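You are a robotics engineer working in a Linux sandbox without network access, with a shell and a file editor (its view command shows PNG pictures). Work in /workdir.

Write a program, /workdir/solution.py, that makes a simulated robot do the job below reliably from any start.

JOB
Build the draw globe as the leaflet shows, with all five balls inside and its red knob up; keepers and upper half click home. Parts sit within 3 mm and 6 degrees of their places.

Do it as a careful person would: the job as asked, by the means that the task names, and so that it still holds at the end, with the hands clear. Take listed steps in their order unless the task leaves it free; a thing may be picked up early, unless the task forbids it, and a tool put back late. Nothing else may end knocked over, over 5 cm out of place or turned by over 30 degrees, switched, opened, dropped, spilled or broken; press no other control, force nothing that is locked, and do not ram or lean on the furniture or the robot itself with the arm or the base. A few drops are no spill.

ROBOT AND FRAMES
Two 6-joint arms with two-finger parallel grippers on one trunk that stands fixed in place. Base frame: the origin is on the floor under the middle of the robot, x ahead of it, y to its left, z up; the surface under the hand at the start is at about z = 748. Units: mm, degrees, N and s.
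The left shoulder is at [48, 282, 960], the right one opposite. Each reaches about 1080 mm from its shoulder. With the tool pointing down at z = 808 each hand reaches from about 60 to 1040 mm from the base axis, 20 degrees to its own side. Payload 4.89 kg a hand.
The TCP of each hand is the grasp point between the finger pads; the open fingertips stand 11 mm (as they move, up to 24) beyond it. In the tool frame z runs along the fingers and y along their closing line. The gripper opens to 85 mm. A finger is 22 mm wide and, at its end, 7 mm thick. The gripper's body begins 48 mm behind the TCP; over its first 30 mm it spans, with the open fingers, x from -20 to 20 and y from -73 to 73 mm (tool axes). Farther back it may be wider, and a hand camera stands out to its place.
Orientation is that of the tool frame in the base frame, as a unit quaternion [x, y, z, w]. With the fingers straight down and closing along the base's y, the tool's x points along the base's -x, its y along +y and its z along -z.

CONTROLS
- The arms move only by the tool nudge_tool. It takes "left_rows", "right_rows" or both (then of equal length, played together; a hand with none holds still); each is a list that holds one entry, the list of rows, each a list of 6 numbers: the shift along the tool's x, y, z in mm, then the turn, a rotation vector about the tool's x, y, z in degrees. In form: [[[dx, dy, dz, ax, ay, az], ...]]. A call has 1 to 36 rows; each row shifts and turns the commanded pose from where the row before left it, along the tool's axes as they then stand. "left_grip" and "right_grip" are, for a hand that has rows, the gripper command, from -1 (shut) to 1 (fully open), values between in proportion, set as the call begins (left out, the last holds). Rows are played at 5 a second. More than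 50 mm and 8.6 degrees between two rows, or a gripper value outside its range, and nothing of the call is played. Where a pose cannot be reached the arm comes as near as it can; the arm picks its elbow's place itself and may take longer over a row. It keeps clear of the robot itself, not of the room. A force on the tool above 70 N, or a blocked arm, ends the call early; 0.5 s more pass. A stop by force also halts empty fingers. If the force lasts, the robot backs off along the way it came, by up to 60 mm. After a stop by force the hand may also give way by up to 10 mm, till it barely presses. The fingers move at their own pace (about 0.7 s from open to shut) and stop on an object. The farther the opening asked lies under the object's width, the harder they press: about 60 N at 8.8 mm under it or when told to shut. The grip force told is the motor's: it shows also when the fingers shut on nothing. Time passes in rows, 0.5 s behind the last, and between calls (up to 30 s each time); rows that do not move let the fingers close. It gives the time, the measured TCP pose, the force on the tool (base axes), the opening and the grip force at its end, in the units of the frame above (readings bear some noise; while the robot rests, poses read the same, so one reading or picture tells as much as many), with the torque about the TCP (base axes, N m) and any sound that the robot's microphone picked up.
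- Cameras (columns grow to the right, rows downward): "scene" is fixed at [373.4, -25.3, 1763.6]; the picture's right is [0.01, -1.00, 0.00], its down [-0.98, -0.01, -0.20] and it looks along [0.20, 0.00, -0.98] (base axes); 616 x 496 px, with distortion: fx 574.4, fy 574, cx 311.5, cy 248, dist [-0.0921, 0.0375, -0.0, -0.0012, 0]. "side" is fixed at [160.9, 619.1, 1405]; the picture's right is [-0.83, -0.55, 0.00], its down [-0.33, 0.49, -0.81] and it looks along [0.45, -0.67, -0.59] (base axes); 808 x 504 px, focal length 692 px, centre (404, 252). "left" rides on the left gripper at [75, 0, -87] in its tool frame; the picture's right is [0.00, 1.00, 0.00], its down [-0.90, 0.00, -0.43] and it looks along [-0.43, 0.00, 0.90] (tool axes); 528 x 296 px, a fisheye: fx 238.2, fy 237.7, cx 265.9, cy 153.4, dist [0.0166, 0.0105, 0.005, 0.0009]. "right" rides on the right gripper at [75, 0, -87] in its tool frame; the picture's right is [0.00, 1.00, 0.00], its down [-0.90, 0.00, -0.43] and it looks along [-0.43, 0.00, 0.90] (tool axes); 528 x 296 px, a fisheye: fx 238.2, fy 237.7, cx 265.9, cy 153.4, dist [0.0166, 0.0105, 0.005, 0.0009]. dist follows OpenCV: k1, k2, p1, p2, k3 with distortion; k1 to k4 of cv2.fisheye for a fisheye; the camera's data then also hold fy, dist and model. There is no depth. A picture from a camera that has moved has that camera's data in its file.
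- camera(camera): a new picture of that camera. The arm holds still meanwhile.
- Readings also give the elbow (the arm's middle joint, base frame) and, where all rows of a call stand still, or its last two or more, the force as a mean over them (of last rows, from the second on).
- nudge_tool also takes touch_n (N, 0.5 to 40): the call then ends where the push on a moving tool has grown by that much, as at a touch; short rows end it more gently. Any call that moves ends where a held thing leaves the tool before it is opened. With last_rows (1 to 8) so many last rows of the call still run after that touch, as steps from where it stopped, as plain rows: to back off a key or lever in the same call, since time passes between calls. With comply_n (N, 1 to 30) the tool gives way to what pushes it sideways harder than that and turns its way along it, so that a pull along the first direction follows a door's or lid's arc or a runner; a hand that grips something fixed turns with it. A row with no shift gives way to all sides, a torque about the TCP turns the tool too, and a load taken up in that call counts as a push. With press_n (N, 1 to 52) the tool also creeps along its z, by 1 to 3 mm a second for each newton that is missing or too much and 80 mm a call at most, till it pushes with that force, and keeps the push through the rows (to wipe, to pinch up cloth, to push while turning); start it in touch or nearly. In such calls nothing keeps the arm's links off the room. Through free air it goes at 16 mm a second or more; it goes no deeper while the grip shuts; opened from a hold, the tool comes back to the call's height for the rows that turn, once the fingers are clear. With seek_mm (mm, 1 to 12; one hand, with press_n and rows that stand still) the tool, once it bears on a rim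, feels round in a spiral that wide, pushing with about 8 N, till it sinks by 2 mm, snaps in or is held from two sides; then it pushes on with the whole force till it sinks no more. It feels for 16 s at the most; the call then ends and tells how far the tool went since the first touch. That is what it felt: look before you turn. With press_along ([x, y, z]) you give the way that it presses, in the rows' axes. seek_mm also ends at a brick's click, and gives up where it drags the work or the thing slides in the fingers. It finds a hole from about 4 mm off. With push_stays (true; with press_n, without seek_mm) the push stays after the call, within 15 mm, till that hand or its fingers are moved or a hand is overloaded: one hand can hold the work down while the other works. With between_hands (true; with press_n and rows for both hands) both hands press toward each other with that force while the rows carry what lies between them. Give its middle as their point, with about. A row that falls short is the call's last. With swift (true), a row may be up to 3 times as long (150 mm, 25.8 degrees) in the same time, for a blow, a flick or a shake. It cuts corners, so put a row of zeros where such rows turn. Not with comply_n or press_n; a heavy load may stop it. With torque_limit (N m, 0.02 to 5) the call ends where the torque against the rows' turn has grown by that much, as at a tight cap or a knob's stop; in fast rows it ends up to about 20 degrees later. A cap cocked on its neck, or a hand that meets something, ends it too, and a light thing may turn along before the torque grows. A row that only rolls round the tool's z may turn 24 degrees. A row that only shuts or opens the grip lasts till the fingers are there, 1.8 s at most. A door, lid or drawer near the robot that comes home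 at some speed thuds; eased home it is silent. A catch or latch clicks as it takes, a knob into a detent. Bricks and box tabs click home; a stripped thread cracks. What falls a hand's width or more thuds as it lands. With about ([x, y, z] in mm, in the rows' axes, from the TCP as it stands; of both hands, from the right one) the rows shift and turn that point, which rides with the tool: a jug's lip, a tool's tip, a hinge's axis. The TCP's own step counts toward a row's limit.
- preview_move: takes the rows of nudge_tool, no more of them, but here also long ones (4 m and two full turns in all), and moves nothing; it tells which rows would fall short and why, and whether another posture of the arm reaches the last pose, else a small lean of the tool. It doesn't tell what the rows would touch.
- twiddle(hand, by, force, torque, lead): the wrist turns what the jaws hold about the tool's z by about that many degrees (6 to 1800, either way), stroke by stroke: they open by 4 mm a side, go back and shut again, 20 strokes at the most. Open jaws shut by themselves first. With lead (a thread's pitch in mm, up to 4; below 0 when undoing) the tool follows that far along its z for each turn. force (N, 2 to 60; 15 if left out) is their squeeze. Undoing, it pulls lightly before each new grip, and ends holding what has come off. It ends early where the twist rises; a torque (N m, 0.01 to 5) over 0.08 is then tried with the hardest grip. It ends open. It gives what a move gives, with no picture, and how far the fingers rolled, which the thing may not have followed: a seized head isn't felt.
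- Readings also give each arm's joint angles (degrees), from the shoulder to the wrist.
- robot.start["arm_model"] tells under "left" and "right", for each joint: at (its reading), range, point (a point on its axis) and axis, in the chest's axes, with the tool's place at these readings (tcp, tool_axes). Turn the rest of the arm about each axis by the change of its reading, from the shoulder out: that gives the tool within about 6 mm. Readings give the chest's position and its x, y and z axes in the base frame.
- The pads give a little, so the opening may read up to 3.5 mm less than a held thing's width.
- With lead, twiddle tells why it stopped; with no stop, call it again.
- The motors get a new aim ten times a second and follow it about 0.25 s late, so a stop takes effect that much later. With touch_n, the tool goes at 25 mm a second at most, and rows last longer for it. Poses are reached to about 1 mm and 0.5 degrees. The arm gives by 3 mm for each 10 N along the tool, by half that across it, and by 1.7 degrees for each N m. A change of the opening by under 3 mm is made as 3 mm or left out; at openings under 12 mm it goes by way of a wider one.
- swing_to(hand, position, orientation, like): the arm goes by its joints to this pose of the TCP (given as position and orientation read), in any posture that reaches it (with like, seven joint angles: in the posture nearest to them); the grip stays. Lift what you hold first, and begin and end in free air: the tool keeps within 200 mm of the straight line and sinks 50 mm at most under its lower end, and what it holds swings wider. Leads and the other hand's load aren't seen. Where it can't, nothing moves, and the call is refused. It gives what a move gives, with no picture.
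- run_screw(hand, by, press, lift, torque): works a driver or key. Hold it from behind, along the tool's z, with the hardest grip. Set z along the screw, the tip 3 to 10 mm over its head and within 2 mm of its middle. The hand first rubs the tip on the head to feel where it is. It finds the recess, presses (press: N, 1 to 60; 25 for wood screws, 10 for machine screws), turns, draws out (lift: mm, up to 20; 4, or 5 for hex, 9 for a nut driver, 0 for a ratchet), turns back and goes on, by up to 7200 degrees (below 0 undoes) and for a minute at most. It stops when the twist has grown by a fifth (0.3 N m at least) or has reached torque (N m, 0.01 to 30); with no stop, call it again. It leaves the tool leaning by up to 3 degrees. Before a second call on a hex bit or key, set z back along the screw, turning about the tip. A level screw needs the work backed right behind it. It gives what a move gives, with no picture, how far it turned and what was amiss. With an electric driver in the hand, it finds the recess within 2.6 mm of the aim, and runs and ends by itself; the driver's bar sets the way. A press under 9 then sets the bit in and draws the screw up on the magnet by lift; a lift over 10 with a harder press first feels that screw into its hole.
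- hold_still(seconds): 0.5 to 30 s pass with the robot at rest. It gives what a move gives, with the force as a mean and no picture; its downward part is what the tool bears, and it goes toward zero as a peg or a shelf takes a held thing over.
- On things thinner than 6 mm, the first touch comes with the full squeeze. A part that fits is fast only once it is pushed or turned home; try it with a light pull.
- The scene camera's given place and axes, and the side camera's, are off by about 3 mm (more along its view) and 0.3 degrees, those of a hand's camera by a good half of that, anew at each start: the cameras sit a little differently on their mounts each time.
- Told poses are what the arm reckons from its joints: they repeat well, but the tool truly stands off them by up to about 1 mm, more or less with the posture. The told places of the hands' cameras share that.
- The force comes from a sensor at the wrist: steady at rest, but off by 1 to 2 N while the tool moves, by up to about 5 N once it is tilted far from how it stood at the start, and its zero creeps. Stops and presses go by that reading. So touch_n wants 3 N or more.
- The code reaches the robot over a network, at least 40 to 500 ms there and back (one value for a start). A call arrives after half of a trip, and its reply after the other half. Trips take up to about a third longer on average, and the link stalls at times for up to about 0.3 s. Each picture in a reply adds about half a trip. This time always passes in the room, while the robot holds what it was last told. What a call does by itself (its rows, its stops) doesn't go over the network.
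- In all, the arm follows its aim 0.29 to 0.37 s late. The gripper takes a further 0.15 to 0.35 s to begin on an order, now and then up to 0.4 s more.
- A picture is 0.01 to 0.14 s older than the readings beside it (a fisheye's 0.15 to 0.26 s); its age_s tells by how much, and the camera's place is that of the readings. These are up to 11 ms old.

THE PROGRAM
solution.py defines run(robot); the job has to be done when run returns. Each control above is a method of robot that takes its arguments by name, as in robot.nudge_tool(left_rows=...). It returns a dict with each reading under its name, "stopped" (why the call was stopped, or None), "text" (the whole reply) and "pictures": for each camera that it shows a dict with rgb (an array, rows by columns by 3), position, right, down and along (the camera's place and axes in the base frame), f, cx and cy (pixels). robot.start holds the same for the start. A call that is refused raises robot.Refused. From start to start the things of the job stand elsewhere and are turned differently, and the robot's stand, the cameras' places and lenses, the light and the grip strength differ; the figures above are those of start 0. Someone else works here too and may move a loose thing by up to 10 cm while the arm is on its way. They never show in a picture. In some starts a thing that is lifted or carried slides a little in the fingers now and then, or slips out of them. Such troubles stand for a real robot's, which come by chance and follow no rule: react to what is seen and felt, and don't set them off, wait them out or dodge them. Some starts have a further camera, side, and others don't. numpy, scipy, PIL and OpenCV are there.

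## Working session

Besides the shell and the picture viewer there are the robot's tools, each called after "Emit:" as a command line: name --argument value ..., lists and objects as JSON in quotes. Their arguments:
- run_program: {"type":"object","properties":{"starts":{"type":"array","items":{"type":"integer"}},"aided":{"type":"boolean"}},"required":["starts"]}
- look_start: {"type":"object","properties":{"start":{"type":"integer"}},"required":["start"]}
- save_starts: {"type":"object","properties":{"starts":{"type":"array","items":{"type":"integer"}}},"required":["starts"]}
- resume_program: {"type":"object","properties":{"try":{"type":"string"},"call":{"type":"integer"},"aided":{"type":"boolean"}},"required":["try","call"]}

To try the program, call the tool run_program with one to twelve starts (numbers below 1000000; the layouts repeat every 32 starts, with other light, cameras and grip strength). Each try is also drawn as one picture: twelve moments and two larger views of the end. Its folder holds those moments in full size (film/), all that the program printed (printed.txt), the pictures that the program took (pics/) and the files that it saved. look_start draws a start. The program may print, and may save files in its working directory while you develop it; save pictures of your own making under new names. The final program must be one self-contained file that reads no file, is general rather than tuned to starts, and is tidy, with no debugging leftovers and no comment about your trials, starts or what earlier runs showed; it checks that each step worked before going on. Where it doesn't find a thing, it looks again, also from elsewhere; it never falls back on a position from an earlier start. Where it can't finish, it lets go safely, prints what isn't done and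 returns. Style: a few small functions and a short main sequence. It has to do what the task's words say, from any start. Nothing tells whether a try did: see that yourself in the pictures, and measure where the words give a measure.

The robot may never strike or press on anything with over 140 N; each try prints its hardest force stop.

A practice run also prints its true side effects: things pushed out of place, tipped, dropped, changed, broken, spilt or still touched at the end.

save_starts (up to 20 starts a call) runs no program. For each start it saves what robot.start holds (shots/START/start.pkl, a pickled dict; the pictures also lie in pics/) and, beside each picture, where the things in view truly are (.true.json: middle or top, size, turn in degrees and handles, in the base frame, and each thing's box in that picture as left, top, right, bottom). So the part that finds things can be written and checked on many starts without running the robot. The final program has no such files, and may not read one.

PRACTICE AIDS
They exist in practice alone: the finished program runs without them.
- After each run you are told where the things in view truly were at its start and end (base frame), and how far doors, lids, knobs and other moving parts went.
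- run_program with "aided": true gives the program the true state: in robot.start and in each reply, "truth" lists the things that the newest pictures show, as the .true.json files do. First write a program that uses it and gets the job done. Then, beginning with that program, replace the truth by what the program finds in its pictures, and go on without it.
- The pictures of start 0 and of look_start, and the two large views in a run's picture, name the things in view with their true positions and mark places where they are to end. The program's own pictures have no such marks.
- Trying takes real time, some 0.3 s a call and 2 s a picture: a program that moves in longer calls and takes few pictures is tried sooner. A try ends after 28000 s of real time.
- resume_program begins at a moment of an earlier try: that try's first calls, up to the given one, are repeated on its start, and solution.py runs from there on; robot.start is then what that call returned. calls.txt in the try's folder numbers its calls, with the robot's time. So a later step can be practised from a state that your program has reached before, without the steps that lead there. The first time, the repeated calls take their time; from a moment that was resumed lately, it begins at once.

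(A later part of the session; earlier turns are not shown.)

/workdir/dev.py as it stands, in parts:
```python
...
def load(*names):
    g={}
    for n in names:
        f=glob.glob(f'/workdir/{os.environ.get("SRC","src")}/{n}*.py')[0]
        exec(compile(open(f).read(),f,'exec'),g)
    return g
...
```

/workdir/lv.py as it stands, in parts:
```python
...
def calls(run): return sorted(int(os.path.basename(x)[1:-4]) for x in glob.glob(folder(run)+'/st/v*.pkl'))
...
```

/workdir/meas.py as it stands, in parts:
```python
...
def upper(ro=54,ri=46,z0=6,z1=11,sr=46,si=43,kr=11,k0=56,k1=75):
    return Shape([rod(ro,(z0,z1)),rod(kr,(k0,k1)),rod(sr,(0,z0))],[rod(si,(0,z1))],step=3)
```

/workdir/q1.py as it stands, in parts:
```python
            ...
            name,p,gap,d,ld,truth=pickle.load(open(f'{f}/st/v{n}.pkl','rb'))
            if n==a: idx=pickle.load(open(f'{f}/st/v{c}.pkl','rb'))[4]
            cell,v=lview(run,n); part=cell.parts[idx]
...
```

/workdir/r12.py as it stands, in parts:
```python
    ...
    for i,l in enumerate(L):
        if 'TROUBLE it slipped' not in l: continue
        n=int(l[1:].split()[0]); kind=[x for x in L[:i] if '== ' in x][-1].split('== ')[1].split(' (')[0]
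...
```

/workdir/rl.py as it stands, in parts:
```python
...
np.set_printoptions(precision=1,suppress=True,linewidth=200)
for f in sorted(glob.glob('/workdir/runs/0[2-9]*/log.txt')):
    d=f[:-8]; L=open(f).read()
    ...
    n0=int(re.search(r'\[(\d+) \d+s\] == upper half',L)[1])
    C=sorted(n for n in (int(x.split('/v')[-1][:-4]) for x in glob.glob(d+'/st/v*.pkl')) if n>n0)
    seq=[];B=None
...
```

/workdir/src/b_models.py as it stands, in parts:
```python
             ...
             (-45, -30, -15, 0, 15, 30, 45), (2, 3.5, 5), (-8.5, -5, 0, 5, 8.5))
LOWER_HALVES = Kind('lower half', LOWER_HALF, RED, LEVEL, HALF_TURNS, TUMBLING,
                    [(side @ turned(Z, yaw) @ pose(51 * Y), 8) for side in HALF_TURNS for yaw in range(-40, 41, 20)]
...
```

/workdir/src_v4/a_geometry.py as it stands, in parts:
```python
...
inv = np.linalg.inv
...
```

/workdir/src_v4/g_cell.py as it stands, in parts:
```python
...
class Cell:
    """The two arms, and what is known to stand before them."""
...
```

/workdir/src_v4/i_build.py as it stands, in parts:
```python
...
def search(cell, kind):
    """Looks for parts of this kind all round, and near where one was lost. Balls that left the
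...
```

View /workdir/v/a.png

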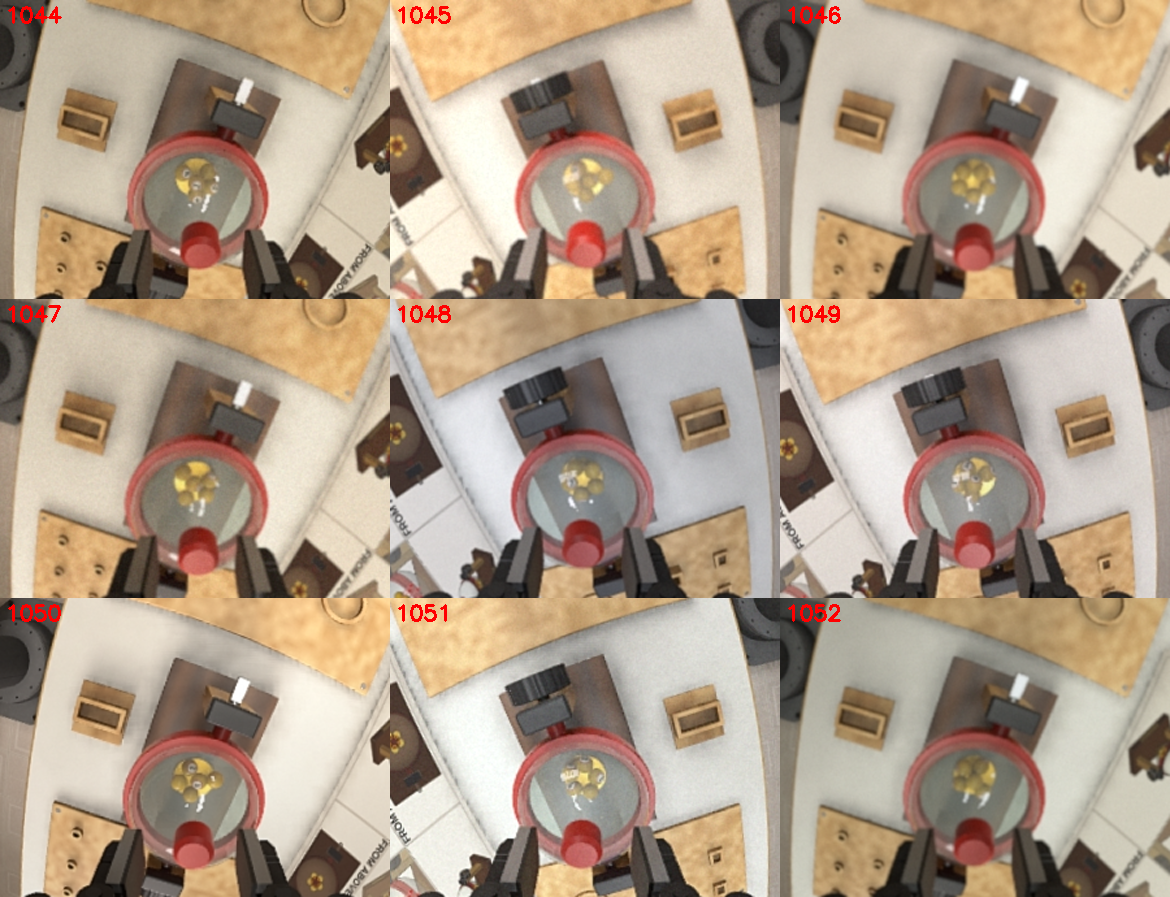

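Emit:
run_program --starts '[1053,1054,1055,1056,1057,1058,1059,1060,1061]'

```text
start 1053: the program ran to its end; ended at 1258 s after 501 calls; force stops 0; side effects: none; picture: runs/048_start1053/film.png
truly, at the start (base frame, mm): draw globe base middle [723.0, 35.0, 752.0], turned 8.0 degrees; forked upright middle [588.0, 122.0, 799.0], turned 106.0 degrees; forked upright middle [539.0, 354.0, 799.0], turned -113.0 degrees; lower globe half middle [755.0, 238.0, 779.0], turned -90.0 degrees; number ball middle [514.0, -51.0, 747.0], turned -49.0 degrees; number ball middle [491.0, 82.0, 747.0], turned 179.0 degrees; number ball middle [547.0, -36.0, 747.0], turned 70.0 degrees; number ball middle [532.0, -285.0, 747.0], turned 149.0 degrees; number ball middle [807.0, -56.0, 747.0], turned 92.0 degrees; hand wheel middle [515.0, 153.0, 761.0], turned 19.0 degrees; axle keeper middle [501.0, 205.0, 748.0], turned 85.0 degrees; axle keeper middle [693.0, 365.0, 748.0], turned -87.0 degrees; upper globe half middle [715.0, -177.0, 785.0], turned -75.0 degrees; folded blue t-shirt middle [656.0, 508.0, 791.0], turned -90.0 degrees; thumb nut middle [560.0, -380.0, 756.0], turned -90.0 degrees; drip catcher middle [630.0, -380.0, 761.0], turned -90.0 degrees
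truly, at the end (base frame, mm): draw globe base middle [724.0, 34.0, 752.0], turned 8.0 degrees; forked upright middle [652.0, 24.0, 805.0], turned 8.0 degrees; forked upright middle [796.0, 45.0, 805.0], turned -172.0 degrees; lower globe half middle [724.0, 35.0, 825.0], turned -172.0 degrees; number ball middle [737.0, 38.0, 813.0], turned -169.0 degrees; number ball middle [725.0, 48.0, 813.0], turned 139.0 degrees; number ball middle [732.0, 24.0, 813.0], turned -60.0 degrees; number ball middle [717.0, 20.0, 815.0], turned 23.0 degrees; number ball middle [719.0, 34.0, 813.0], turned 163.0 degrees; hand wheel middle [814.0, 47.0, 850.0], turned 8.0 degrees; axle keeper middle [796.0, 45.0, 867.0], turned -172.0 degrees; axle keeper middle [652.0, 24.0, 867.0], turned -172.0 degrees; upper globe half middle [724.0, 33.0, 887.0], turned -34.0 degrees; folded blue t-shirt middle [656.0, 508.0, 791.0], turned -90.0 degrees; bridge bar middle [560.0, -625.0, 754.0], turned -90.0 degrees; thumb nut middle [560.0, -455.0, 756.0], turned -90.0 degrees
upright: it slid in the fingers
The draw globe is built.

start 1054: the program ran to its end; ended at 1226 s after 513 calls; force stops 0; side effects: none; picture: runs/048_start1054/film.png
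truly, at the start (base frame, mm): draw globe base middle [690.0, 30.0, 752.0], turned -90.0 degrees; forked upright middle [511.0, 341.0, 799.0], turned 148.0 degrees; forked upright middle [528.0, 101.0, 799.0], turned 134.0 degrees; lower globe half middle [701.0, 268.0, 779.0], turned -78.0 degrees; number ball middle [611.0, -166.0, 755.0], turned -30.0 degrees; number ball middle [519.0, -313.0, 747.0], turned -51.0 degrees; number ball middle [578.0, -10.0, 747.0], turned 2.0 degrees; number ball middle [771.0, 44.0, 747.0], turned 151.0 degrees; number ball middle [805.0, -165.0, 755.0], turned -76.0 degrees; hand wheel middle [676.0, -289.0, 761.0], turned -126.0 degrees; axle keeper middle [592.0, 103.0, 748.0], turned 176.0 degrees; axle keeper middle [499.0, 42.0, 748.0], turned -14.0 degrees; upper globe half middle [713.0, -146.0, 785.0], turned 73.0 degrees; thumb nut middle [560.0, -380.0, 756.0], turned -90.0 degrees; batter funnel middle [755.0, -415.0, 800.0], turned -90.0 degrees; drip catcher middle [630.0, -380.0, 761.0], turned -90.0 degrees
truly, at the end (base frame, mm): draw globe base middle [690.0, 29.0, 752.0], turned -91.0 degrees; forked upright middle [689.0, -45.0, 805.0], turned 89.0 degrees; forked upright middle [691.0, 102.0, 805.0], turned 89.0 degrees; lower globe half middle [690.0, 29.0, 825.0], turned -91.0 degrees; number ball middle [681.0, 38.0, 813.0], turned -68.0 degrees; number ball middle [701.0, 26.0, 813.0], turned 154.0 degrees; number ball middle [678.0, 23.0, 813.0], turned -66.0 degrees; number ball middle [696.0, 40.0, 813.0], turned -157.0 degrees; number ball middle [691.0, 15.0, 813.0], turned 158.0 degrees; hand wheel middle [689.0, -63.0, 850.0], turned -91.0 degrees; axle keeper middle [689.0, -45.0, 867.0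], turned 88.0 degrees; axle keeper middle [691.0, 102.0, 867.0], turned 88.0 degrees; upper globe half middle [690.0, 29.0, 888.0], turned 59.0 degrees; folded blue t-shirt middle [656.0, 508.0, 791.0], turned -90.0 degrees; bridge bar middle [560.0, -625.0, 754.0], turned -90.0 degrees; thumb nut middle [560.0, -455.0, 756.0], turned -90.0 degrees
upright: it slipped out of the fingers
The draw globe is built.

start 1055: the program ran to its end; ended at 1114 s after 496 calls; force stops 0; side effects: none; picture: runs/048_start1055/film.png
truly, at the start (base frame, mm): draw globe base middle [649.0, 71.0, 752.0], turned -87.0 degrees; forked upright middle [489.0, 407.0, 799.0], turned -47.0 degrees; forked upright middle [554.0, 325.0, 807.0], turned 36.0 degrees; lower globe half middle [705.0, 288.0, 779.0], turned -90.0 degrees; number ball middle [771.0, 84.0, 747.0], turned 37.0 degrees; number ball middle [455.0, -264.0, 747.0], turned -30.0 degrees; number ball middle [526.0, 117.0, 747.0], turned 115.0 degrees; number ball middle [656.0, -76.0, 755.0], turned -140.0 degrees; number ball middle [547.0, 20.0, 747.0], turned -56.0 degrees; hand wheel middle [474.0, 143.0, 761.0], turned 68.0 degrees; axle keeper middle [459.0, 345.0, 748.0], turned -55.0 degrees; axle keeper middle [494.0, 17.0, 748.0], turned -59.0 degrees; upper globe half middle [668.0, -163.0, 785.0], turned 98.0 degrees; thumb nut middle [510.0, -330.0, 756.0], turned -90.0 degrees; folded blue t-shirt middle [606.0, 558.0, 791.0], turned -90.0 degrees; drip catcher middle [580.0, -330.0, 761.0], turned -90.0 degrees
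truly, at the end (base frame, mm): draw globe base middle [650.0, 71.0, 752.0], turned -87.0 degrees; forked upright middle [654.0, -2.0, 805.0], turned -87.0 degrees; forked upright middle [646.0, 144.0, 805.0], turned 93.0 degrees; lower globe half middle [651.0, 71.0, 825.0], turned -87.0 degrees; number ball middle [652.0, 57.0, 813.0], turned 43.0 degrees; number ball middle [651.0, 71.0, 820.0], turned 38.0 degrees; number ball middle [645.0, 83.0, 813.0], turned -147.0 degrees; number ball middle [664.0, 73.0, 813.0], turned -179.0 degrees; number ball middle [638.0, 69.0, 813.0], turned -93.0 degrees; hand wheel middle [655.0, -20.0, 850.0], turned -87.0 degrees; axle keeper middle [654.0, -2.0, 867.0], turned 93.0 degrees; axle keeper middle [646.0, 144.0, 867.0], turned 93.0 degrees; upper globe half middle [650.0, 71.0, 888.0], turned 136.0 degrees; folded blue t-shirt middle [606.0, 558.0, 791.0], turned -90.0 degrees; bridge bar middle [510.0, -575.0, 754.0], turned -90.0 degrees; folded blue t-shirt middle [608.0, 565.0, 771.0], turned -89.0 degrees
upright: it slid in the fingers
ball: the fingers met something
upper half: it slipped out of the fingers
The draw globe is built.

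start 1056: the program ran to its end; ended at 2287 s after 966 calls; force stops 0; side effects: globe ball3 on the floor; picture: runs/048_start1056/film.png
truly, at the start (base frame, mm): draw globe base middle [664.0, 65.0, 752.0], turned -180.0 degrees; forked upright middle [617.0, 310.0, 807.0], turned -48.0 degrees; forked upright middle [539.0, -79.0, 799.0], turned -79.0 degrees; lower globe half middle [705.0, 238.0, 779.0], turned -90.0 degrees; number ball middle [488.0, -72.0, 747.0], turned -140.0 degrees; number ball middle [670.0, -113.0, 755.0], turned -159.0 degrees; number ball middle [550.0, -41.0, 747.0], turned -144.0 degrees; number ball middle [729.0, -286.0, 747.0], turned -175.0 degrees; number ball middle [586.0, -182.0, 755.0], turned -18.0 degrees; hand wheel middle [742.0, -49.0, 761.0], turned -46.0 degrees; axle keeper middle [483.0, 159.0, 756.0], turned -108.0 degrees; axle keeper middle [497.0, 99.0, 748.0], turned -70.0 degrees; upper globe half middle [710.0, -195.0, 785.0], turned -90.0 degrees; batter funnel middle [705.0, -415.0, 800.0], turned -90.0 degrees; drip catcher middle [580.0, -380.0, 761.0], turned -90.0 degrees; thumb nut middle [510.0, -380.0, 756.0], turned -90.0 degrees
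truly, at the end (base frame, mm): draw globe base middle [684.0, 65.0, 752.0], turned 180.0 degrees; forked upright middle [757.0, 65.0, 805.0], turned 180.0 degrees; forked upright middle [611.0, 66.0, 805.0], turned 0.0 degrees; lower globe half middle [683.0, 65.0, 825.0], turned -180.0 degrees; number ball middle [682.0, 62.0, 813.0], turned -138.0 degrees; number ball middle [689.0, 77.0, 813.0], turned -13.0 degrees; number ball middle [150.0, 86.0, 7.0], turned 132.0 degrees; number ball middle [674.0, 74.0, 813.0], turned 109.0 degrees; number ball middle [697.0, 64.0, 813.0], turned 82.0 degrees; hand wheel middle [591.0, 66.0, 850.0], turned 180.0 degrees; axle keeper middle [757.0, 65.0, 867.0], turned -179.0 degrees; axle keeper middle [611.0, 66.0, 867.0], turned 180.0 degrees; upper globe half middle [710.0, -195.0, 785.0], turned -90.0 degrees; folded blue t-shirt middle [606.0, 508.0, 791.0], turned -90.0 degrees; folded blue t-shirt middle [608.0, 515.0, 771.0], turned -89.0 degrees; bridge bar middle [510.0, -625.0, 754.0], turned -90.0 degrees
upright: it slipped out of the fingers
hand wheel: it slipped out of the fingers
hand wheel: it does not go in
ball: it is not where it was
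ball: it slipped out of the fingers
Not done: ball not fitted (1); upper half not fitted (1)

start 1057: the program ran to its end; ended at 1331 s after 512 calls; force stops 0; side effects: none; picture: runs/048_start1057/film.png
truly, at the start (base frame, mm): draw globe base middle [627.0, -23.0, 752.0], turned -92.0 degrees; forked upright middle [514.0, 329.0, 780.0], turned -92.0 degrees; forked upright middle [462.0, 174.0, 799.0], turned 114.0 degrees; lower globe half middle [705.0, 188.0, 779.0], turned -90.0 degrees; number ball middle [470.0, -120.0, 747.0], turned 157.0 degrees; number ball middle [454.0, -291.0, 747.0], turned 35.0 degrees; number ball middle [619.0, -160.0, 755.0], turned -151.0 degrees; number ball middle [439.0, 63.0, 747.0], turned 176.0 degrees; number ball middle [504.0, 49.0, 747.0], turned -70.0 degrees; hand wheel middle [526.0, -109.0, 761.0], turned -117.0 degrees; axle keeper middle [574.0, 265.0, 756.0], turned 49.0 degrees; axle keeper middle [747.0, 13.0, 748.0], turned 139.0 degrees; upper globe half middle [595.0, -261.0, 785.0], turned -177.0 degrees; batter funnel middle [705.0, -465.0, 800.0], turned -90.0 degrees; drip catcher middle [580.0, -430.0, 761.0], turned -90.0 degrees; thumb nut middle [510.0, -430.0, 756.0], turned -90.0 degrees
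truly, at the end (base frame, mm): draw globe base middle [627.0, -23.0, 752.0], turned -92.0 degrees; forked upright middle [625.0, -96.0, 805.0], turned 88.0 degrees; forked upright middle [630.0, 50.0, 805.0], turned 88.0 degrees; lower globe half middle [628.0, -23.0, 825.0], turned -92.0 degrees; number ball middle [625.0, -35.0, 813.0], turned -58.0 degrees; number ball middle [628.0, -22.0, 820.0], turned 121.0 degrees; number ball middle [642.0, -20.0, 813.0], turned 111.0 degrees; number ball middle [615.0, -21.0, 813.0], turned 176.0 degrees; number ball middle [630.0, -9.0, 813.0], turned 21.0 degrees; hand wheel middle [624.0, -114.0, 850.0], turned -92.0 degrees; axle keeper middle [630.0, 50.0, 867.0], turned 89.0 degrees; axle keeper middle [625.0, -96.0, 867.0], turned 88.0 degrees; upper globe half middle [627.0, -22.0, 887.0], turned -174.0 degrees; folded blue t-shirt middle [606.0, 458.0, 791.0], turned -90.0 degrees; thumb nut middle [510.0, -505.0, 756.0], turned -90.0 degrees; folded blue t-shirt middle [608.0, 465.0, 771.0], turned -89.0 degrees
The draw globe is built.

start 1058: the program ran to its end; ended at 2012 s after 814 calls; force stops 0; side effects: globe ball2 on the floor; picture: runs/048_start1058/film.png
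truly, at the start (base frame, mm): draw globe base middle [690.0, -20.0, 752.0], turned -90.0 degrees; forked upright middle [601.0, 311.0, 799.0], turned -83.0 degrees; forked upright middle [502.0, -111.0, 799.0], turned -27.0 degrees; lower globe half middle [755.0, 188.0, 779.0], turned -90.0 degrees; number ball middle [547.0, -124.0, 747.0], turned 76.0 degrees; number ball middle [736.0, -330.0, 747.0], turned -144.0 degrees; number ball middle [618.0, 61.0, 747.0], turned -158.0 degrees; number ball middle [572.0, -210.0, 755.0], turned 37.0 degrees; number ball middle [790.0, -315.0, 755.0], turned 155.0 degrees; hand wheel middle [507.0, 70.0, 761.0], turned -127.0 degrees; axle keeper middle [807.0, -10.0, 748.0], turned -76.0 degrees; axle keeper middle [594.0, -87.0, 748.0], turned 12.0 degrees; upper globe half middle [724.0, -230.0, 785.0], turned 96.0 degrees; thumb nut middle [560.0, -430.0, 756.0], turned -90.0 degrees; drip catcher middle [630.0, -430.0, 761.0], turned -90.0 degrees; folded blue t-shirt middle [656.0, 458.0, 791.0], turned -90.0 degrees
truly, at the end (base frame, mm): draw globe base middle [690.0, -20.0, 752.0], turned -90.0 degrees; forked upright middle [690.0, 53.0, 805.0], turned -90.0 degrees; forked upright middle [690.0, -93.0, 805.0], turned -90.0 degrees; lower globe half middle [690.0, -21.0, 825.0], turned -90.0 degrees; number ball middle [678.0, -25.0, 813.0], turned -25.0 degrees; number ball middle [665.0, -1011.0, 7.0], turned -118.0 degrees; number ball middle [697.0, -33.0, 813.0], turned -78.0 degrees; number ball middle [701.0, -13.0, 813.0], turned 33.0 degrees; number ball middle [690.0, -21.0, 820.0], turned -88.0 degrees; hand wheel middle [690.0, -112.0, 850.0], turned -90.0 degrees; axle keeper middle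 [690.0, 53.0, 867.0], turned 90.0 degrees; axle keeper middle [690.0, -93.0, 867.0], turned -90.0 degrees; upper globe half middle [724.0, -230.0, 785.0], turned 96.0 degrees; thumb nut middle [560.0, -505.0, 756.0], turned -90.0 degrees; folded blue t-shirt middle [656.0, 458.0, 791.0], turned -90.0 degrees; bridge bar middle [560.0, -675.0, 754.0], turned -90.0 degrees
hand wheel: it does not sit in the fingers as it was taken
ball: it slipped out of the fingers
ball: it is not where it was
Not done: ball not fitted (1); upper half not fitted (1)

start 1059: the program ran to its end; ended at 1253 s after 492 calls; force stops 0; side effects: none; picture: runs/048_start1059/film.png
truly, at the start (base frame, mm): draw globe base middle [707.0, 14.0, 752.0], turned -8.0 degrees; forked upright middle [666.0, 366.0, 799.0], turned -96.0 degrees; forked upright middle [555.0, -38.0, 799.0], turned -163.0 degrees; lower globe half middle [755.0, 238.0, 779.0], turned -90.0 degrees; number ball middle [691.0, -273.0, 747.0], turned -33.0 degrees; number ball middle [597.0, -11.0, 747.0], turned -174.0 degrees; number ball middle [616.0, -207.0, 763.0], turned 179.0 degrees; number ball middle [521.0, 128.0, 747.0], turned 127.0 degrees; number ball middle [563.0, -219.0, 755.0], turned -9.0 degrees; hand wheel middle [503.0, -134.0, 761.0], turned -165.0 degrees; axle keeper middle [569.0, 362.0, 748.0], turned 70.0 degrees; axle keeper middle [507.0, 78.0, 748.0], turned -107.0 degrees; upper globe half middle [711.0, -187.0, 785.0], turned 176.0 degrees; batter funnel middle [755.0, -415.0, 800.0], turned -90.0 degrees; drip catcher middle [630.0, -380.0, 761.0], turned -90.0 degrees; thumb nut middle [560.0, -380.0, 756.0], turned -90.0 degrees
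truly, at the end (base frame, mm): draw globe base middle [708.0, 14.0, 752.0], turned -8.0 degrees; forked upright middle [635.0, 24.0, 805.0], turned 172.0 degrees; forked upright middle [780.0, 4.0, 805.0], turned 172.0 degrees; lower globe half middle [708.0, 14.0, 825.0], turned 172.0 degrees; number ball middle [693.0, 8.0, 814.0], turned -24.0 degrees; number ball middle [706.0, 0.0, 813.0], turned 124.0 degrees; number ball middle [718.0, 22.0, 813.0], turned 155.0 degrees; number ball middle [703.0, 18.0, 813.0], turned 142.0 degrees; number ball middle [719.0, 7.0, 813.0], turned -169.0 degrees; hand wheel middle [799.0, 1.0, 850.0], turned 172.0 degrees; axle keeper middle [780.0, 4.0, 867.0], turned 171.0 degrees; axle keeper middle [635.0, 24.0, 867.0], turned 172.0 degrees; upper globe half middle [708.0, 13.0, 888.0], turned 178.0 degrees; folded blue t-shirt middle [656.0, 508.0, 791.0], turned -90.0 degrees; bridge bar middle [560.0, -625.0, 754.0], turned -90.0 degrees; thumb nut middle [560.0, -455.0, 756.0], turned -90.0 degrees
The draw globe is built.

start 1060: the program ran to its end; ended at 1299 s after 527 calls; force stops 0; side effects: none; picture: runs/048_start1060/film.png
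truly, at the start (base frame, mm): draw globe base middle [723.0, 80.0, 752.0], turned -13.0 degrees; forked upright middle [561.0, 410.0, 799.0], turned -10.0 degrees; forked upright middle [669.0, 303.0, 807.0], turned 31.0 degrees; lower globe half middle [755.0, 288.0, 779.0], turned -90.0 degrees; number ball middle [604.0, -101.0, 755.0], turned -48.0 degrees; number ball middle [787.0, -233.0, 747.0], turned 150.0 degrees; number ball middle [667.0, -178.0, 755.0], turned 165.0 degrees; number ball middle [574.0, 117.0, 747.0], turned 162.0 degrees; number ball middle [527.0, -14.0, 747.0], turned 58.0 degrees; hand wheel middle [519.0, 136.0, 761.0], turned 134.0 degrees; axle keeper middle [610.0, 313.0, 756.0], turned 6.0 degrees; axle keeper middle [675.0, 207.0, 756.0], turned -71.0 degrees; upper globe half middle [746.0, -139.0, 785.0], turned -89.0 degrees; folded blue t-shirt middle [656.0, 558.0, 791.0], turned -90.0 degrees; thumb nut middle [560.0, -330.0, 756.0], turned -90.0 degrees; folded blue t-shirt middle [658.0, 565.0, 771.0], turned -89.0 degrees
truly, at the end (base frame, mm): draw globe base middle [723.0, 79.0, 752.0], turned -13.0 degrees; forked upright middle [794.0, 62.0, 805.0], turned 167.0 degrees; forked upright middle [652.0, 96.0, 805.0], turned -13.0 degrees; lower globe half middle [724.0, 79.0, 825.0], turned 166.0 degrees; number ball middle [721.0, 92.0, 813.0], turned 37.0 degrees; number ball middle [724.0, 77.0, 818.0], turned -39.0 degrees; number ball middle [720.0, 63.0, 815.0], turned 146.0 degrees; number ball middle [735.0, 86.0, 813.0], turned -134.0 degrees; number ball middle [710.0, 81.0, 813.0], turned -4.0 degrees; hand wheel middle [812.0, 58.0, 850.0], turned 166.0 degrees; axle keeper middle [794.0, 62.0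, 867.0], turned -13.0 degrees; axle keeper middle [652.0, 96.0, 867.0], turned 165.0 degrees; upper globe half middle [724.0, 80.0, 888.0], turned -50.0 degrees; folded blue t-shirt middle [656.0, 558.0, 791.0], turned -90.0 degrees; bridge bar middle [560.0, -575.0, 754.0], turned -90.0 degrees; folded blue t-shirt middle [658.0, 565.0, 771.0], turned -89.0 degrees
upright: it slid in the fingers
keeper: it was moved
keeper: it slipped out of the fingers
The draw globe is built.

start 1061: the program ran to its end; ended at 1085 s after 440 calls; force stops 0; side effects: none; picture: runs/048_start1061/film.png
truly, at the start (base frame, mm): draw globe base middle [690.0, -70.0, 752.0], turned -90.0 degrees; forked upright middle [634.0, 79.0, 807.0], turned 93.0 degrees; forked upright middle [586.0, -136.0, 799.0], turned -51.0 degrees; lower globe half middle [755.0, 138.0, 779.0], turned -90.0 degrees; number ball middle [618.0, 139.0, 755.0], turned -169.0 degrees; number ball middle [598.0, -415.0, 747.0], turned -4.0 degrees; number ball middle [591.0, -17.0, 747.0], turned 62.0 degrees; number ball middle [496.0, -119.0, 747.0], turned 139.0 degrees; number ball middle [488.0, -250.0, 747.0], turned 162.0 degrees; hand wheel middle [656.0, 258.0, 761.0], turned 66.0 degrees; axle keeper middle [534.0, 245.0, 748.0], turned 76.0 degrees; axle keeper middle [574.0, 96.0, 756.0], turned -89.0 degrees; upper globe half middle [682.0, -279.0, 785.0], turned -91.0 degrees; folded blue t-shirt middle [656.0, 408.0, 791.0], turned -90.0 degrees; folded blue t-shirt middle [658.0, 415.0, 771.0], turned -89.0 degrees; thumb nut middle [560.0, -480.0, 756.0], turned -90.0 degrees
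truly, at the end (base frame, mm): draw globe base middle [690.0, -71.0, 752.0], turned -89.0 degrees; forked upright middle [690.0, 2.0, 805.0], turned 91.0 degrees; forked upright middle [692.0, -143.0, 805.0], turned -89.0 degrees; lower globe half middle [691.0, -71.0, 825.0], turned -89.0 degrees; number ball middle [684.0, -59.0, 813.0], turned -14.0 degrees; number ball middle [693.0, -70.0, 818.0], turned 99.0 degrees; number ball middle [690.0, -84.0, 813.0], turned -47.0 degrees; number ball middle [707.0, -71.0, 815.0], turned 41.0 degrees; number ball middle [678.0, -74.0, 813.0], turned -38.0 degrees; hand wheel middle [692.0, -163.0, 850.0], turned -89.0 degrees; axle keeper middle [692.0, -143.0, 867.0], turned -89.0 degrees; axle keeper middle [690.0, 2.0, 867.0], turned 91.0 degrees; upper globe half middle [691.0, -71.0, 888.0], turned -78.0 degrees; thumb nut middle [560.0, -555.0, 756.0], turned -90.0 degrees; thumb nut middle [560.0, -480.0, 756.0], turned -90.0 degrees; drip catcher middle [630.0, -480.0, 761.0], turned -90.0 degrees
The draw globe is built.
```

```bash
cd /workdir; cmp solution.py final_v4.py && echo same; for s in 1056 1058; do echo == $s; cat runs/048_start$s/printed.txt; head -3 runs/048_start$s/calls.txt; ls runs/048_start$s/pics | wc -l; ls runs/048_start$s/pics | sed -n '100,104p'; done; cat sq.py; cat runs/048_start1058/pics/$(ls runs/048_start1058/pics | grep json | sed -n 80p)
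```

```text
same
== 1056
upright: it slipped out of the fingers
hand wheel: it slipped out of the fingers
hand wheel: it does not go in
ball: it is not where it was
ball: it slipped out of the fingers
Not done: ball not fitted (1); upper half not fitted (1)
1 1.5 s nudge_tool
2 2.9 s nudge_tool
3 3.0 s camera
694
107_left.png
109_left.json
109_left.png
113_left.json
113_left.png
== 1058
hand wheel: it does not sit in the fingers as it was taken
ball: it slipped out of the fingers
ball: it is not where it was
Not done: ball not fitted (1); upper half not fitted (1)
1 1.4 s nudge_tool
2 3.3 s nudge_tool
3 3.6 s camera
604
159_left.png
165_left.json
165_left.png
168_left.json
168_left.png
"""sq.py RUN n[:x,y,r] ... : the program's pictures side by side"""
import cv2,glob,sys,numpy as np,json
ims=[]
for a in sys.argv[1:]:
    if '_start' in a: d=f'/workdir/runs/{a}'; continue
    n,_,z=a.partition(':'); F=sorted(glob.glob(d+'/pics/*.png'),key=lambda f:int(f.split('/')[-1].split('_')[0]))
    f=F[int(n)] if int(n)<0 else min(F,key=lambda f:abs(int(f.split('/')[-1].split('_')[0])-int(n))); im=cv2.imread(f)
    if z:
        x,y,r=map(int,z.split(',')); im=cv2.resize(np.pad(im,((200,200),(200,200),(0,0)))[y+200-r*296//528:y+200+r*296//528,x+200-r:x+200+r],(528,296),interpolation=cv2.INTER_CUBIC)
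    ims.append(cv2.putText(im,d.split('start')[-1]+' '+f.split('/')[-1][:-4],(5,22),0,.6,(0,0,255),2))
ims+=[0*ims[0]]*(len(ims)%2)
cv2.imwrite('/workdir/v/a.png',np.vstack([np.hstack(ims[i:i+2]) for i in range(0,len(ims),2)]))
{"position": [693.8, -170.5, 997.4], "right": [-0.9994, -0.0032, 0.0351], "down": [0.0125, 0.8994, 0.437], "along": [-0.033, 0.4371, -0.8988], "f": 238.2, "cx": 265.9, "cy": 153.4, "fy": 237.7, "dist": [0.0166, 0.0105, 0.005, 0.0009], "model": "fisheye", "age_s": 0.233}
```

```bash
cd /workdir; cat > cl.py <<'E'
"""cl.py RUN_startN from to : calls with durations and camera places"""
import sys,json,glob,numpy as np
d='/workdir/runs/'+sys.argv[1]; L=[l.split() for l in open(d+'/calls.txt')]; t=0; out=[]
for l in L:
    n=int(l[0]); dt=float(l[1])-t; t=float(l[1])
    if int(sys.argv[2])<=n<=int(sys.argv[3]):
        f=glob.glob(f'{d}/pics/{n:03d}_*.json')
        out.append(f"{n}:{f[0].split('_')[-1][0].upper()}{np.round(json.load(open(f[0]))['position']).astype(int).tolist()}".replace(' ','') if f else f'{dt:.0f}s')
print(*out)
E
python cl.py 048_start1058 270 400; echo; python cl.py 048_start1056 440 640
```

```text
6s 271:R[487,-242,977] 6s 273:R[609,-342,978] 13s 0s 276:R[526,-200,904] 0s 5s 0s 280:R[532,-192,869] 4s 0s 1s 3s 285:R[694,-170,997] 0s 2s 288:R[695,-220,949] 0s 2s 291:R[694,-188,950] 2s 3s 5s 2s 7s 297:R[655,76,1069] 4s 0s 300:R[656,-119,1069] 0s 3s 2s 0s 305:L[690,-69,1003] 3s 2s 0s 2s 6s 0s 2s 4s 314:L[654,-116,1067] 3s 316:L[655,79,1066] 0s 318:L[638,-52,988] 0s 320:L[502,61,988] 0s 322:L[639,177,988] 3s 0s 325:L[545,62,891] 3s 2s 0s 2s 330:L[544,63,855] 0s 2s 333:L[616,-20,1008] 2s 3s 6s 0s 4s 0s 4s 341:R[566,-22,964] 2s 343:R[445,-126,965] 0s 1s 346:R[566,-226,966] 2s 0s 349:R[548,-200,891] 7s 0s 2s 353:R[547,-199,857] 2s 3s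 356:R[617,-22,1012] 0s 4s 0s 4s 0s 362:R[589,-108,974] 3s 364:R[470,-211,973] 1s 3s 367:R[590,-312,973] 0s 2s 370:R[536,-275,900] 2s 3s 8s 374:R[534,-275,864] 5s 0s 377:R[615,-21,1010] 0s 10s 0s 4s 0s 383:R[809,-212,974] 0s 385:R[687,-317,972] 2s 387:R[810,-417,974] 0s 3s 0s 391:R[791,-240,899] 0s 3s 0s 395:R[792,-241,864] 0s 3s 398:R[616,-21,1010] 5s 0s

4s 441:L[650,162,1067] 2s 7s 0s 445:L[596,73,992] 0s 4s 0s 2s 2s 0s 1s 3s 2s 455:L[650,-32,1067] 2s 457:L[650,163,1066] 0s 1s 4s 461:R[543,62,961] 3s 463:R[450,-41,966] 0s 4s 466:R[571,-143,964] 4s 468:R[650,151,1020] 2s 470:R[615,47,1039] 0s 472:R[726,-32,1022] 3s 474:R[687,-12,971] 0s 476:R[565,-113,974] 5s 478:R[688,-215,972] 1s 4s 481:R[615,-60,898] 2s 7s 0s 485:R[616,-60,864] 0s 4s 0s 489:R[662,-8,1010] 8s 0s 1s 3s 2s 495:R[477,31,964] 2s 497:R[384,-72,965] 1s 499:R[505,-174,965] 5s 2s 502:R[486,-147,891] 0s 4s 0s 506:R[486,-147,856] 0s 10s 509:R[645,0,1009] 5s 0s 4s 0s 3s 515:R[604,-80,972] 0s 1s 518:R[482,-182,973] 2s 520:R[603,-283,973] 3s 8s 523:R[512,-201,899] 0s 1s 4s 527:R[513,-200,864] 3s 6s 530:R[661,-7,1009] 6s 0s 2s 0s 4s 536:R[746,-184,964] 2s 538:R[611,-285,991] 2s 540:R[748,-400,992] 2s 0s 543:R[753,-188,869] 0s 4s 0s 4s 548:R[754,-188,833] 6s 0s 2s 0s 4s 0s 2s 556:L[707,-84,964] 2s 558:L[592,-8,966] 2s 560:L[736,112,966] 4s 562:L[728,-80,988] 2s 564:L[611,49,986] 2s 566:L[728,124,987] 4s 1s 569:L[686,-68,976] 0s 7s 0s 5s 574:L[704,2,905] 16s 3s 4s 578:L[691,84,1034] 5s 0s 2s 0s 3s 0s 3s 586:L[639,183,1010] 2s 588:L[624,65,1034] 2s 590:L[586,31,1010] 4s 592:L[587,221,1010] 2s 594:L[423,286,1010] 4s 596:L[423,96,1011] 6s 598:L[584,357,1009] 2s 600:L[503,139,1010] 3s 0s 2s 0s 605:R[580,-124,1012] 0s 607:R[582,67,1011] 0s 609:R[569,-23,1011] 0s 611:R[570,-213,1012] 0s 613:R[434,-277,1012] 0s 615:R[433,-89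,1011] 1s 617:R[635,-297,1011] 0s 619:R[635,-136,1011] 0s 621:R[682,-108,956] 0s 12s 3s 625:L[832,86,975] 1s 627:L[473,66,958] 0s 629:L[687,238,955] 0s 3s 0s 3s 0s 2s 636:L[585,183,1011] 2s 638:L[601,65,1033] 4s 640:L[578,50,1010]
```

```bash
cd /workdir; python cl.py 048_start1058 398 430; sed -n '396,404p' runs/048_start1058/calls.txt; sed -n '547,556p' runs/048_start1056/calls.txt; python sq.py 048_start1058 395 398 406 408 048_start1056 506 509 548 556
```

```text
398:R[616,-21,1010] 5s 0s 2s 0s 4s 404:R[754,-230,964] 6s 406:R[634,-330,965] 2s 408:R[744,-373,984] 2s 0s 3s 412:R[733,-348,920] 2s 0s 3s 416:R[732,-348,885] 4s 0s 3s 0s 2s 422:R[757,-72,968] 6s 424:R[610,-166,967] 7s 426:R[731,-267,968] 6s 1s 429:R[686,33,1082] 0s
396 1047.4 s camera
397 1050.1 s nudge_tool
398 1050.4 s camera
399 1055.1 s nudge_tool
400 1055.4 s camera
401 1057.9 s nudge_tool
402 1058.2 s camera
403 1062.5 s nudge_tool
404 1063.6 s nudge_tool
547 1370.5 s nudge_tool
548 1371.4 s nudge_tool
549 1377.2 s nudge_tool
550 1377.4 s camera
551 1379.7 s nudge_tool
552 1379.8 s camera
553 1383.3 s nudge_tool
554 1383.4 s camera
555 1385.7 s nudge_tool
556 1385.8 s camera
```

View /workdir/v/a.png

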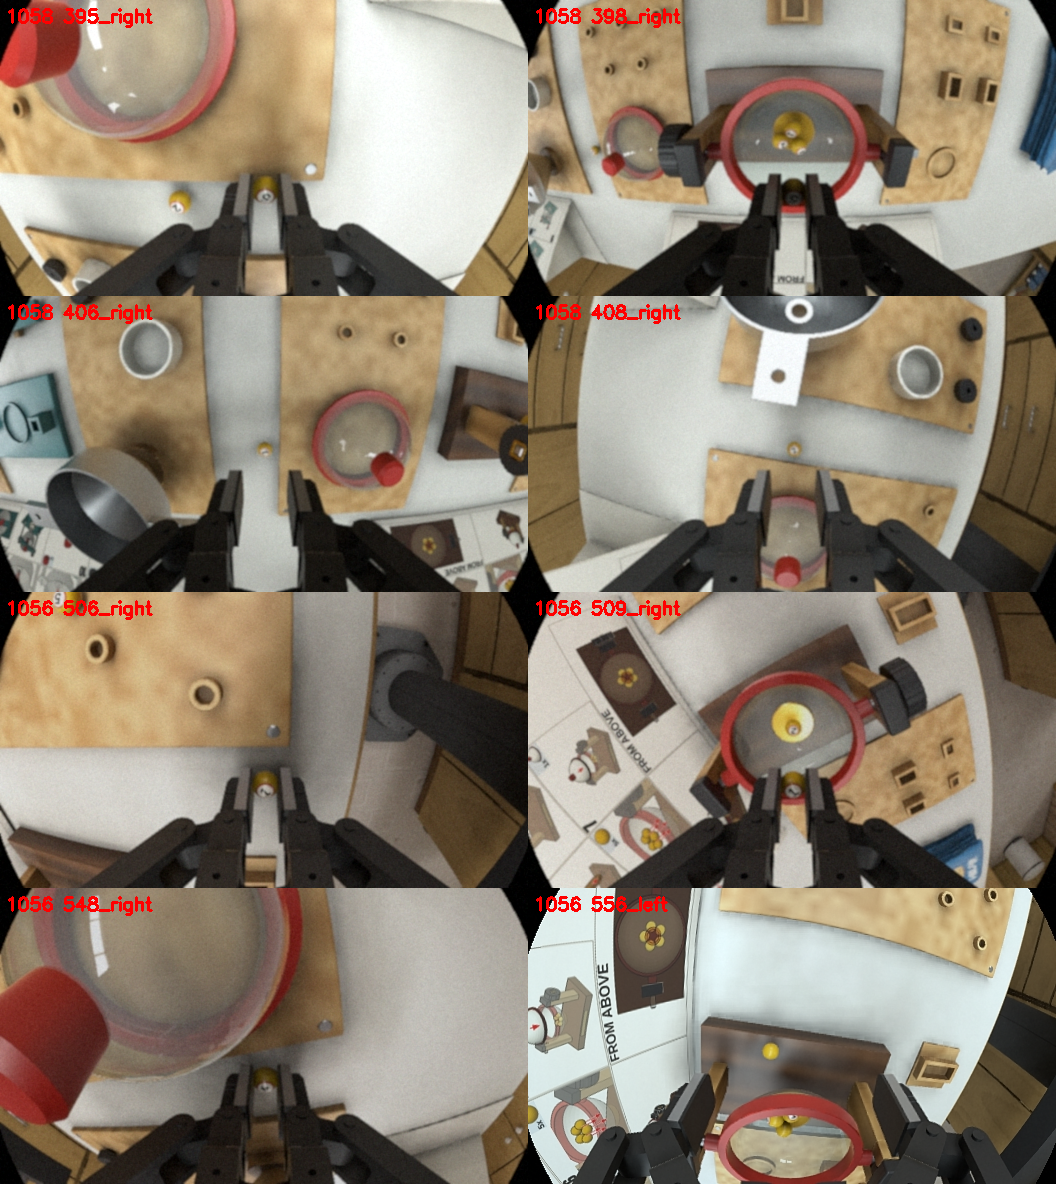

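```bash
cd /workdir
cat > sp.py <<'E'
"""sp.py [from-run] [kind]: logged slips: where the hand was, where the part went"""
import pickle,glob,re,os,sys,numpy as np
np.set_printoptions(precision=0,suppress=True,linewidth=200)
NAME={'upright':'forked upright','keeper':'axle keeper','hand wheel':'hand wheel','ball':'number ball','lower half':'lower globe half','upper half':'upper globe half'}
for f in sorted(glob.glob('runs/0*')):
    if not os.path.exists(f+'/log.txt') or f[5:8]<(sys.argv[1:] or ['000'])[0]: continue
    L=open(f+'/log.txt').read().split('\n')
    for i,l in enumerate(L):
        if 'TROUBLE it slipped' not in l: continue
        n=int(l[1:].split()[0]); kind=[re.search(r'== ([a-z ]+) \(',x) for x in L[:i]]; kind=[k for k in kind if k][-1][1]
        if sys.argv[2:] and kind!=sys.argv[2]: continue
        pick=[x for x in L[:i] if ' pick ' in x][-1]; arm=pick.split(' pick ')[1].split()[0]; npick=int(pick[1:].split()[0])
        stop=[x for x in L[i-3:i] if 'stopped' in x]
        d=pickle.load(open(f'{f}/st/t{n}.pkl','rb')); Bi=np.linalg.inv(d['bench']); T=Bi@d['arms'][arm=='right'][3]
        C=sorted(int(x.split('/v')[-1][:-4]) for x in glob.glob(f+'/st/v*.pkl'))
        def tr(cs): return [(Bi@np.r_[t['centre'],1])[:3] for c in cs for t in pickle.load(open(f'{f}/st/v{c}.pkl','rb'))[5] if t['name']==NAME[kind]]
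        before=tr([c for c in C if c<n]); after=tr([c for c in C if n<c<n+110])
        new=[p for p in after if min([np.linalg.norm(p-q) for q in before]+[99])>5 and (p[2]<55 or kind=='upright' and np.hypot(*p[:2])>110 and p[2]<70)]
        at=re.search(r' at (\[.*?\])',pick)[1]
        print(f[5:],n,kind,re.search(r'tilt \S+',pick)[0],'from',re.sub(r'\.\d| +(?= )','',at),'tcp',T[:3,3],'->',new[0] if new else None, new and round(np.linalg.norm((new[0]-T[:3,3])[:2])), stop and re.sub(r'.*\| heard:','',stop[-1])[:20])
E
python sp.py 000 ball
```

```text
018_start0 281 ball tilt 15/15 from [ 89 -316 7] tcp [  77. -295.  161.] -> [  -4. -474.   15.] 197  thud
021_start36 236 ball tilt 15/15 from [ 97 -312 10] tcp [  93. -294.  163.] -> [  78. -385.   15.] 92  thud
021_start48 343 ball tilt 0/0 from [-116 -62 10] tcp [-117.  -63.  140.] -> None []  thud
024_start100 334 ball tilt 0/0 from [ -85 -181 16] tcp [ -90. -180.  143.] -> None []  thud
026_start98 244 ball tilt 30/30 from [ 45 -310 7] tcp [  46. -307.  179.] -> [ -31. -318.    7.] 78  thud
034_start1017 317 ball tilt 30/30 from [ 56 -330 7] tcp [  57. -323.  167.] -> [ -45. -355.    7.] 107  thud
046_start1040 426 ball tilt 15/15 from [-202 45 7] tcp [ 53. -31. 240.] -> None []  thud
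```

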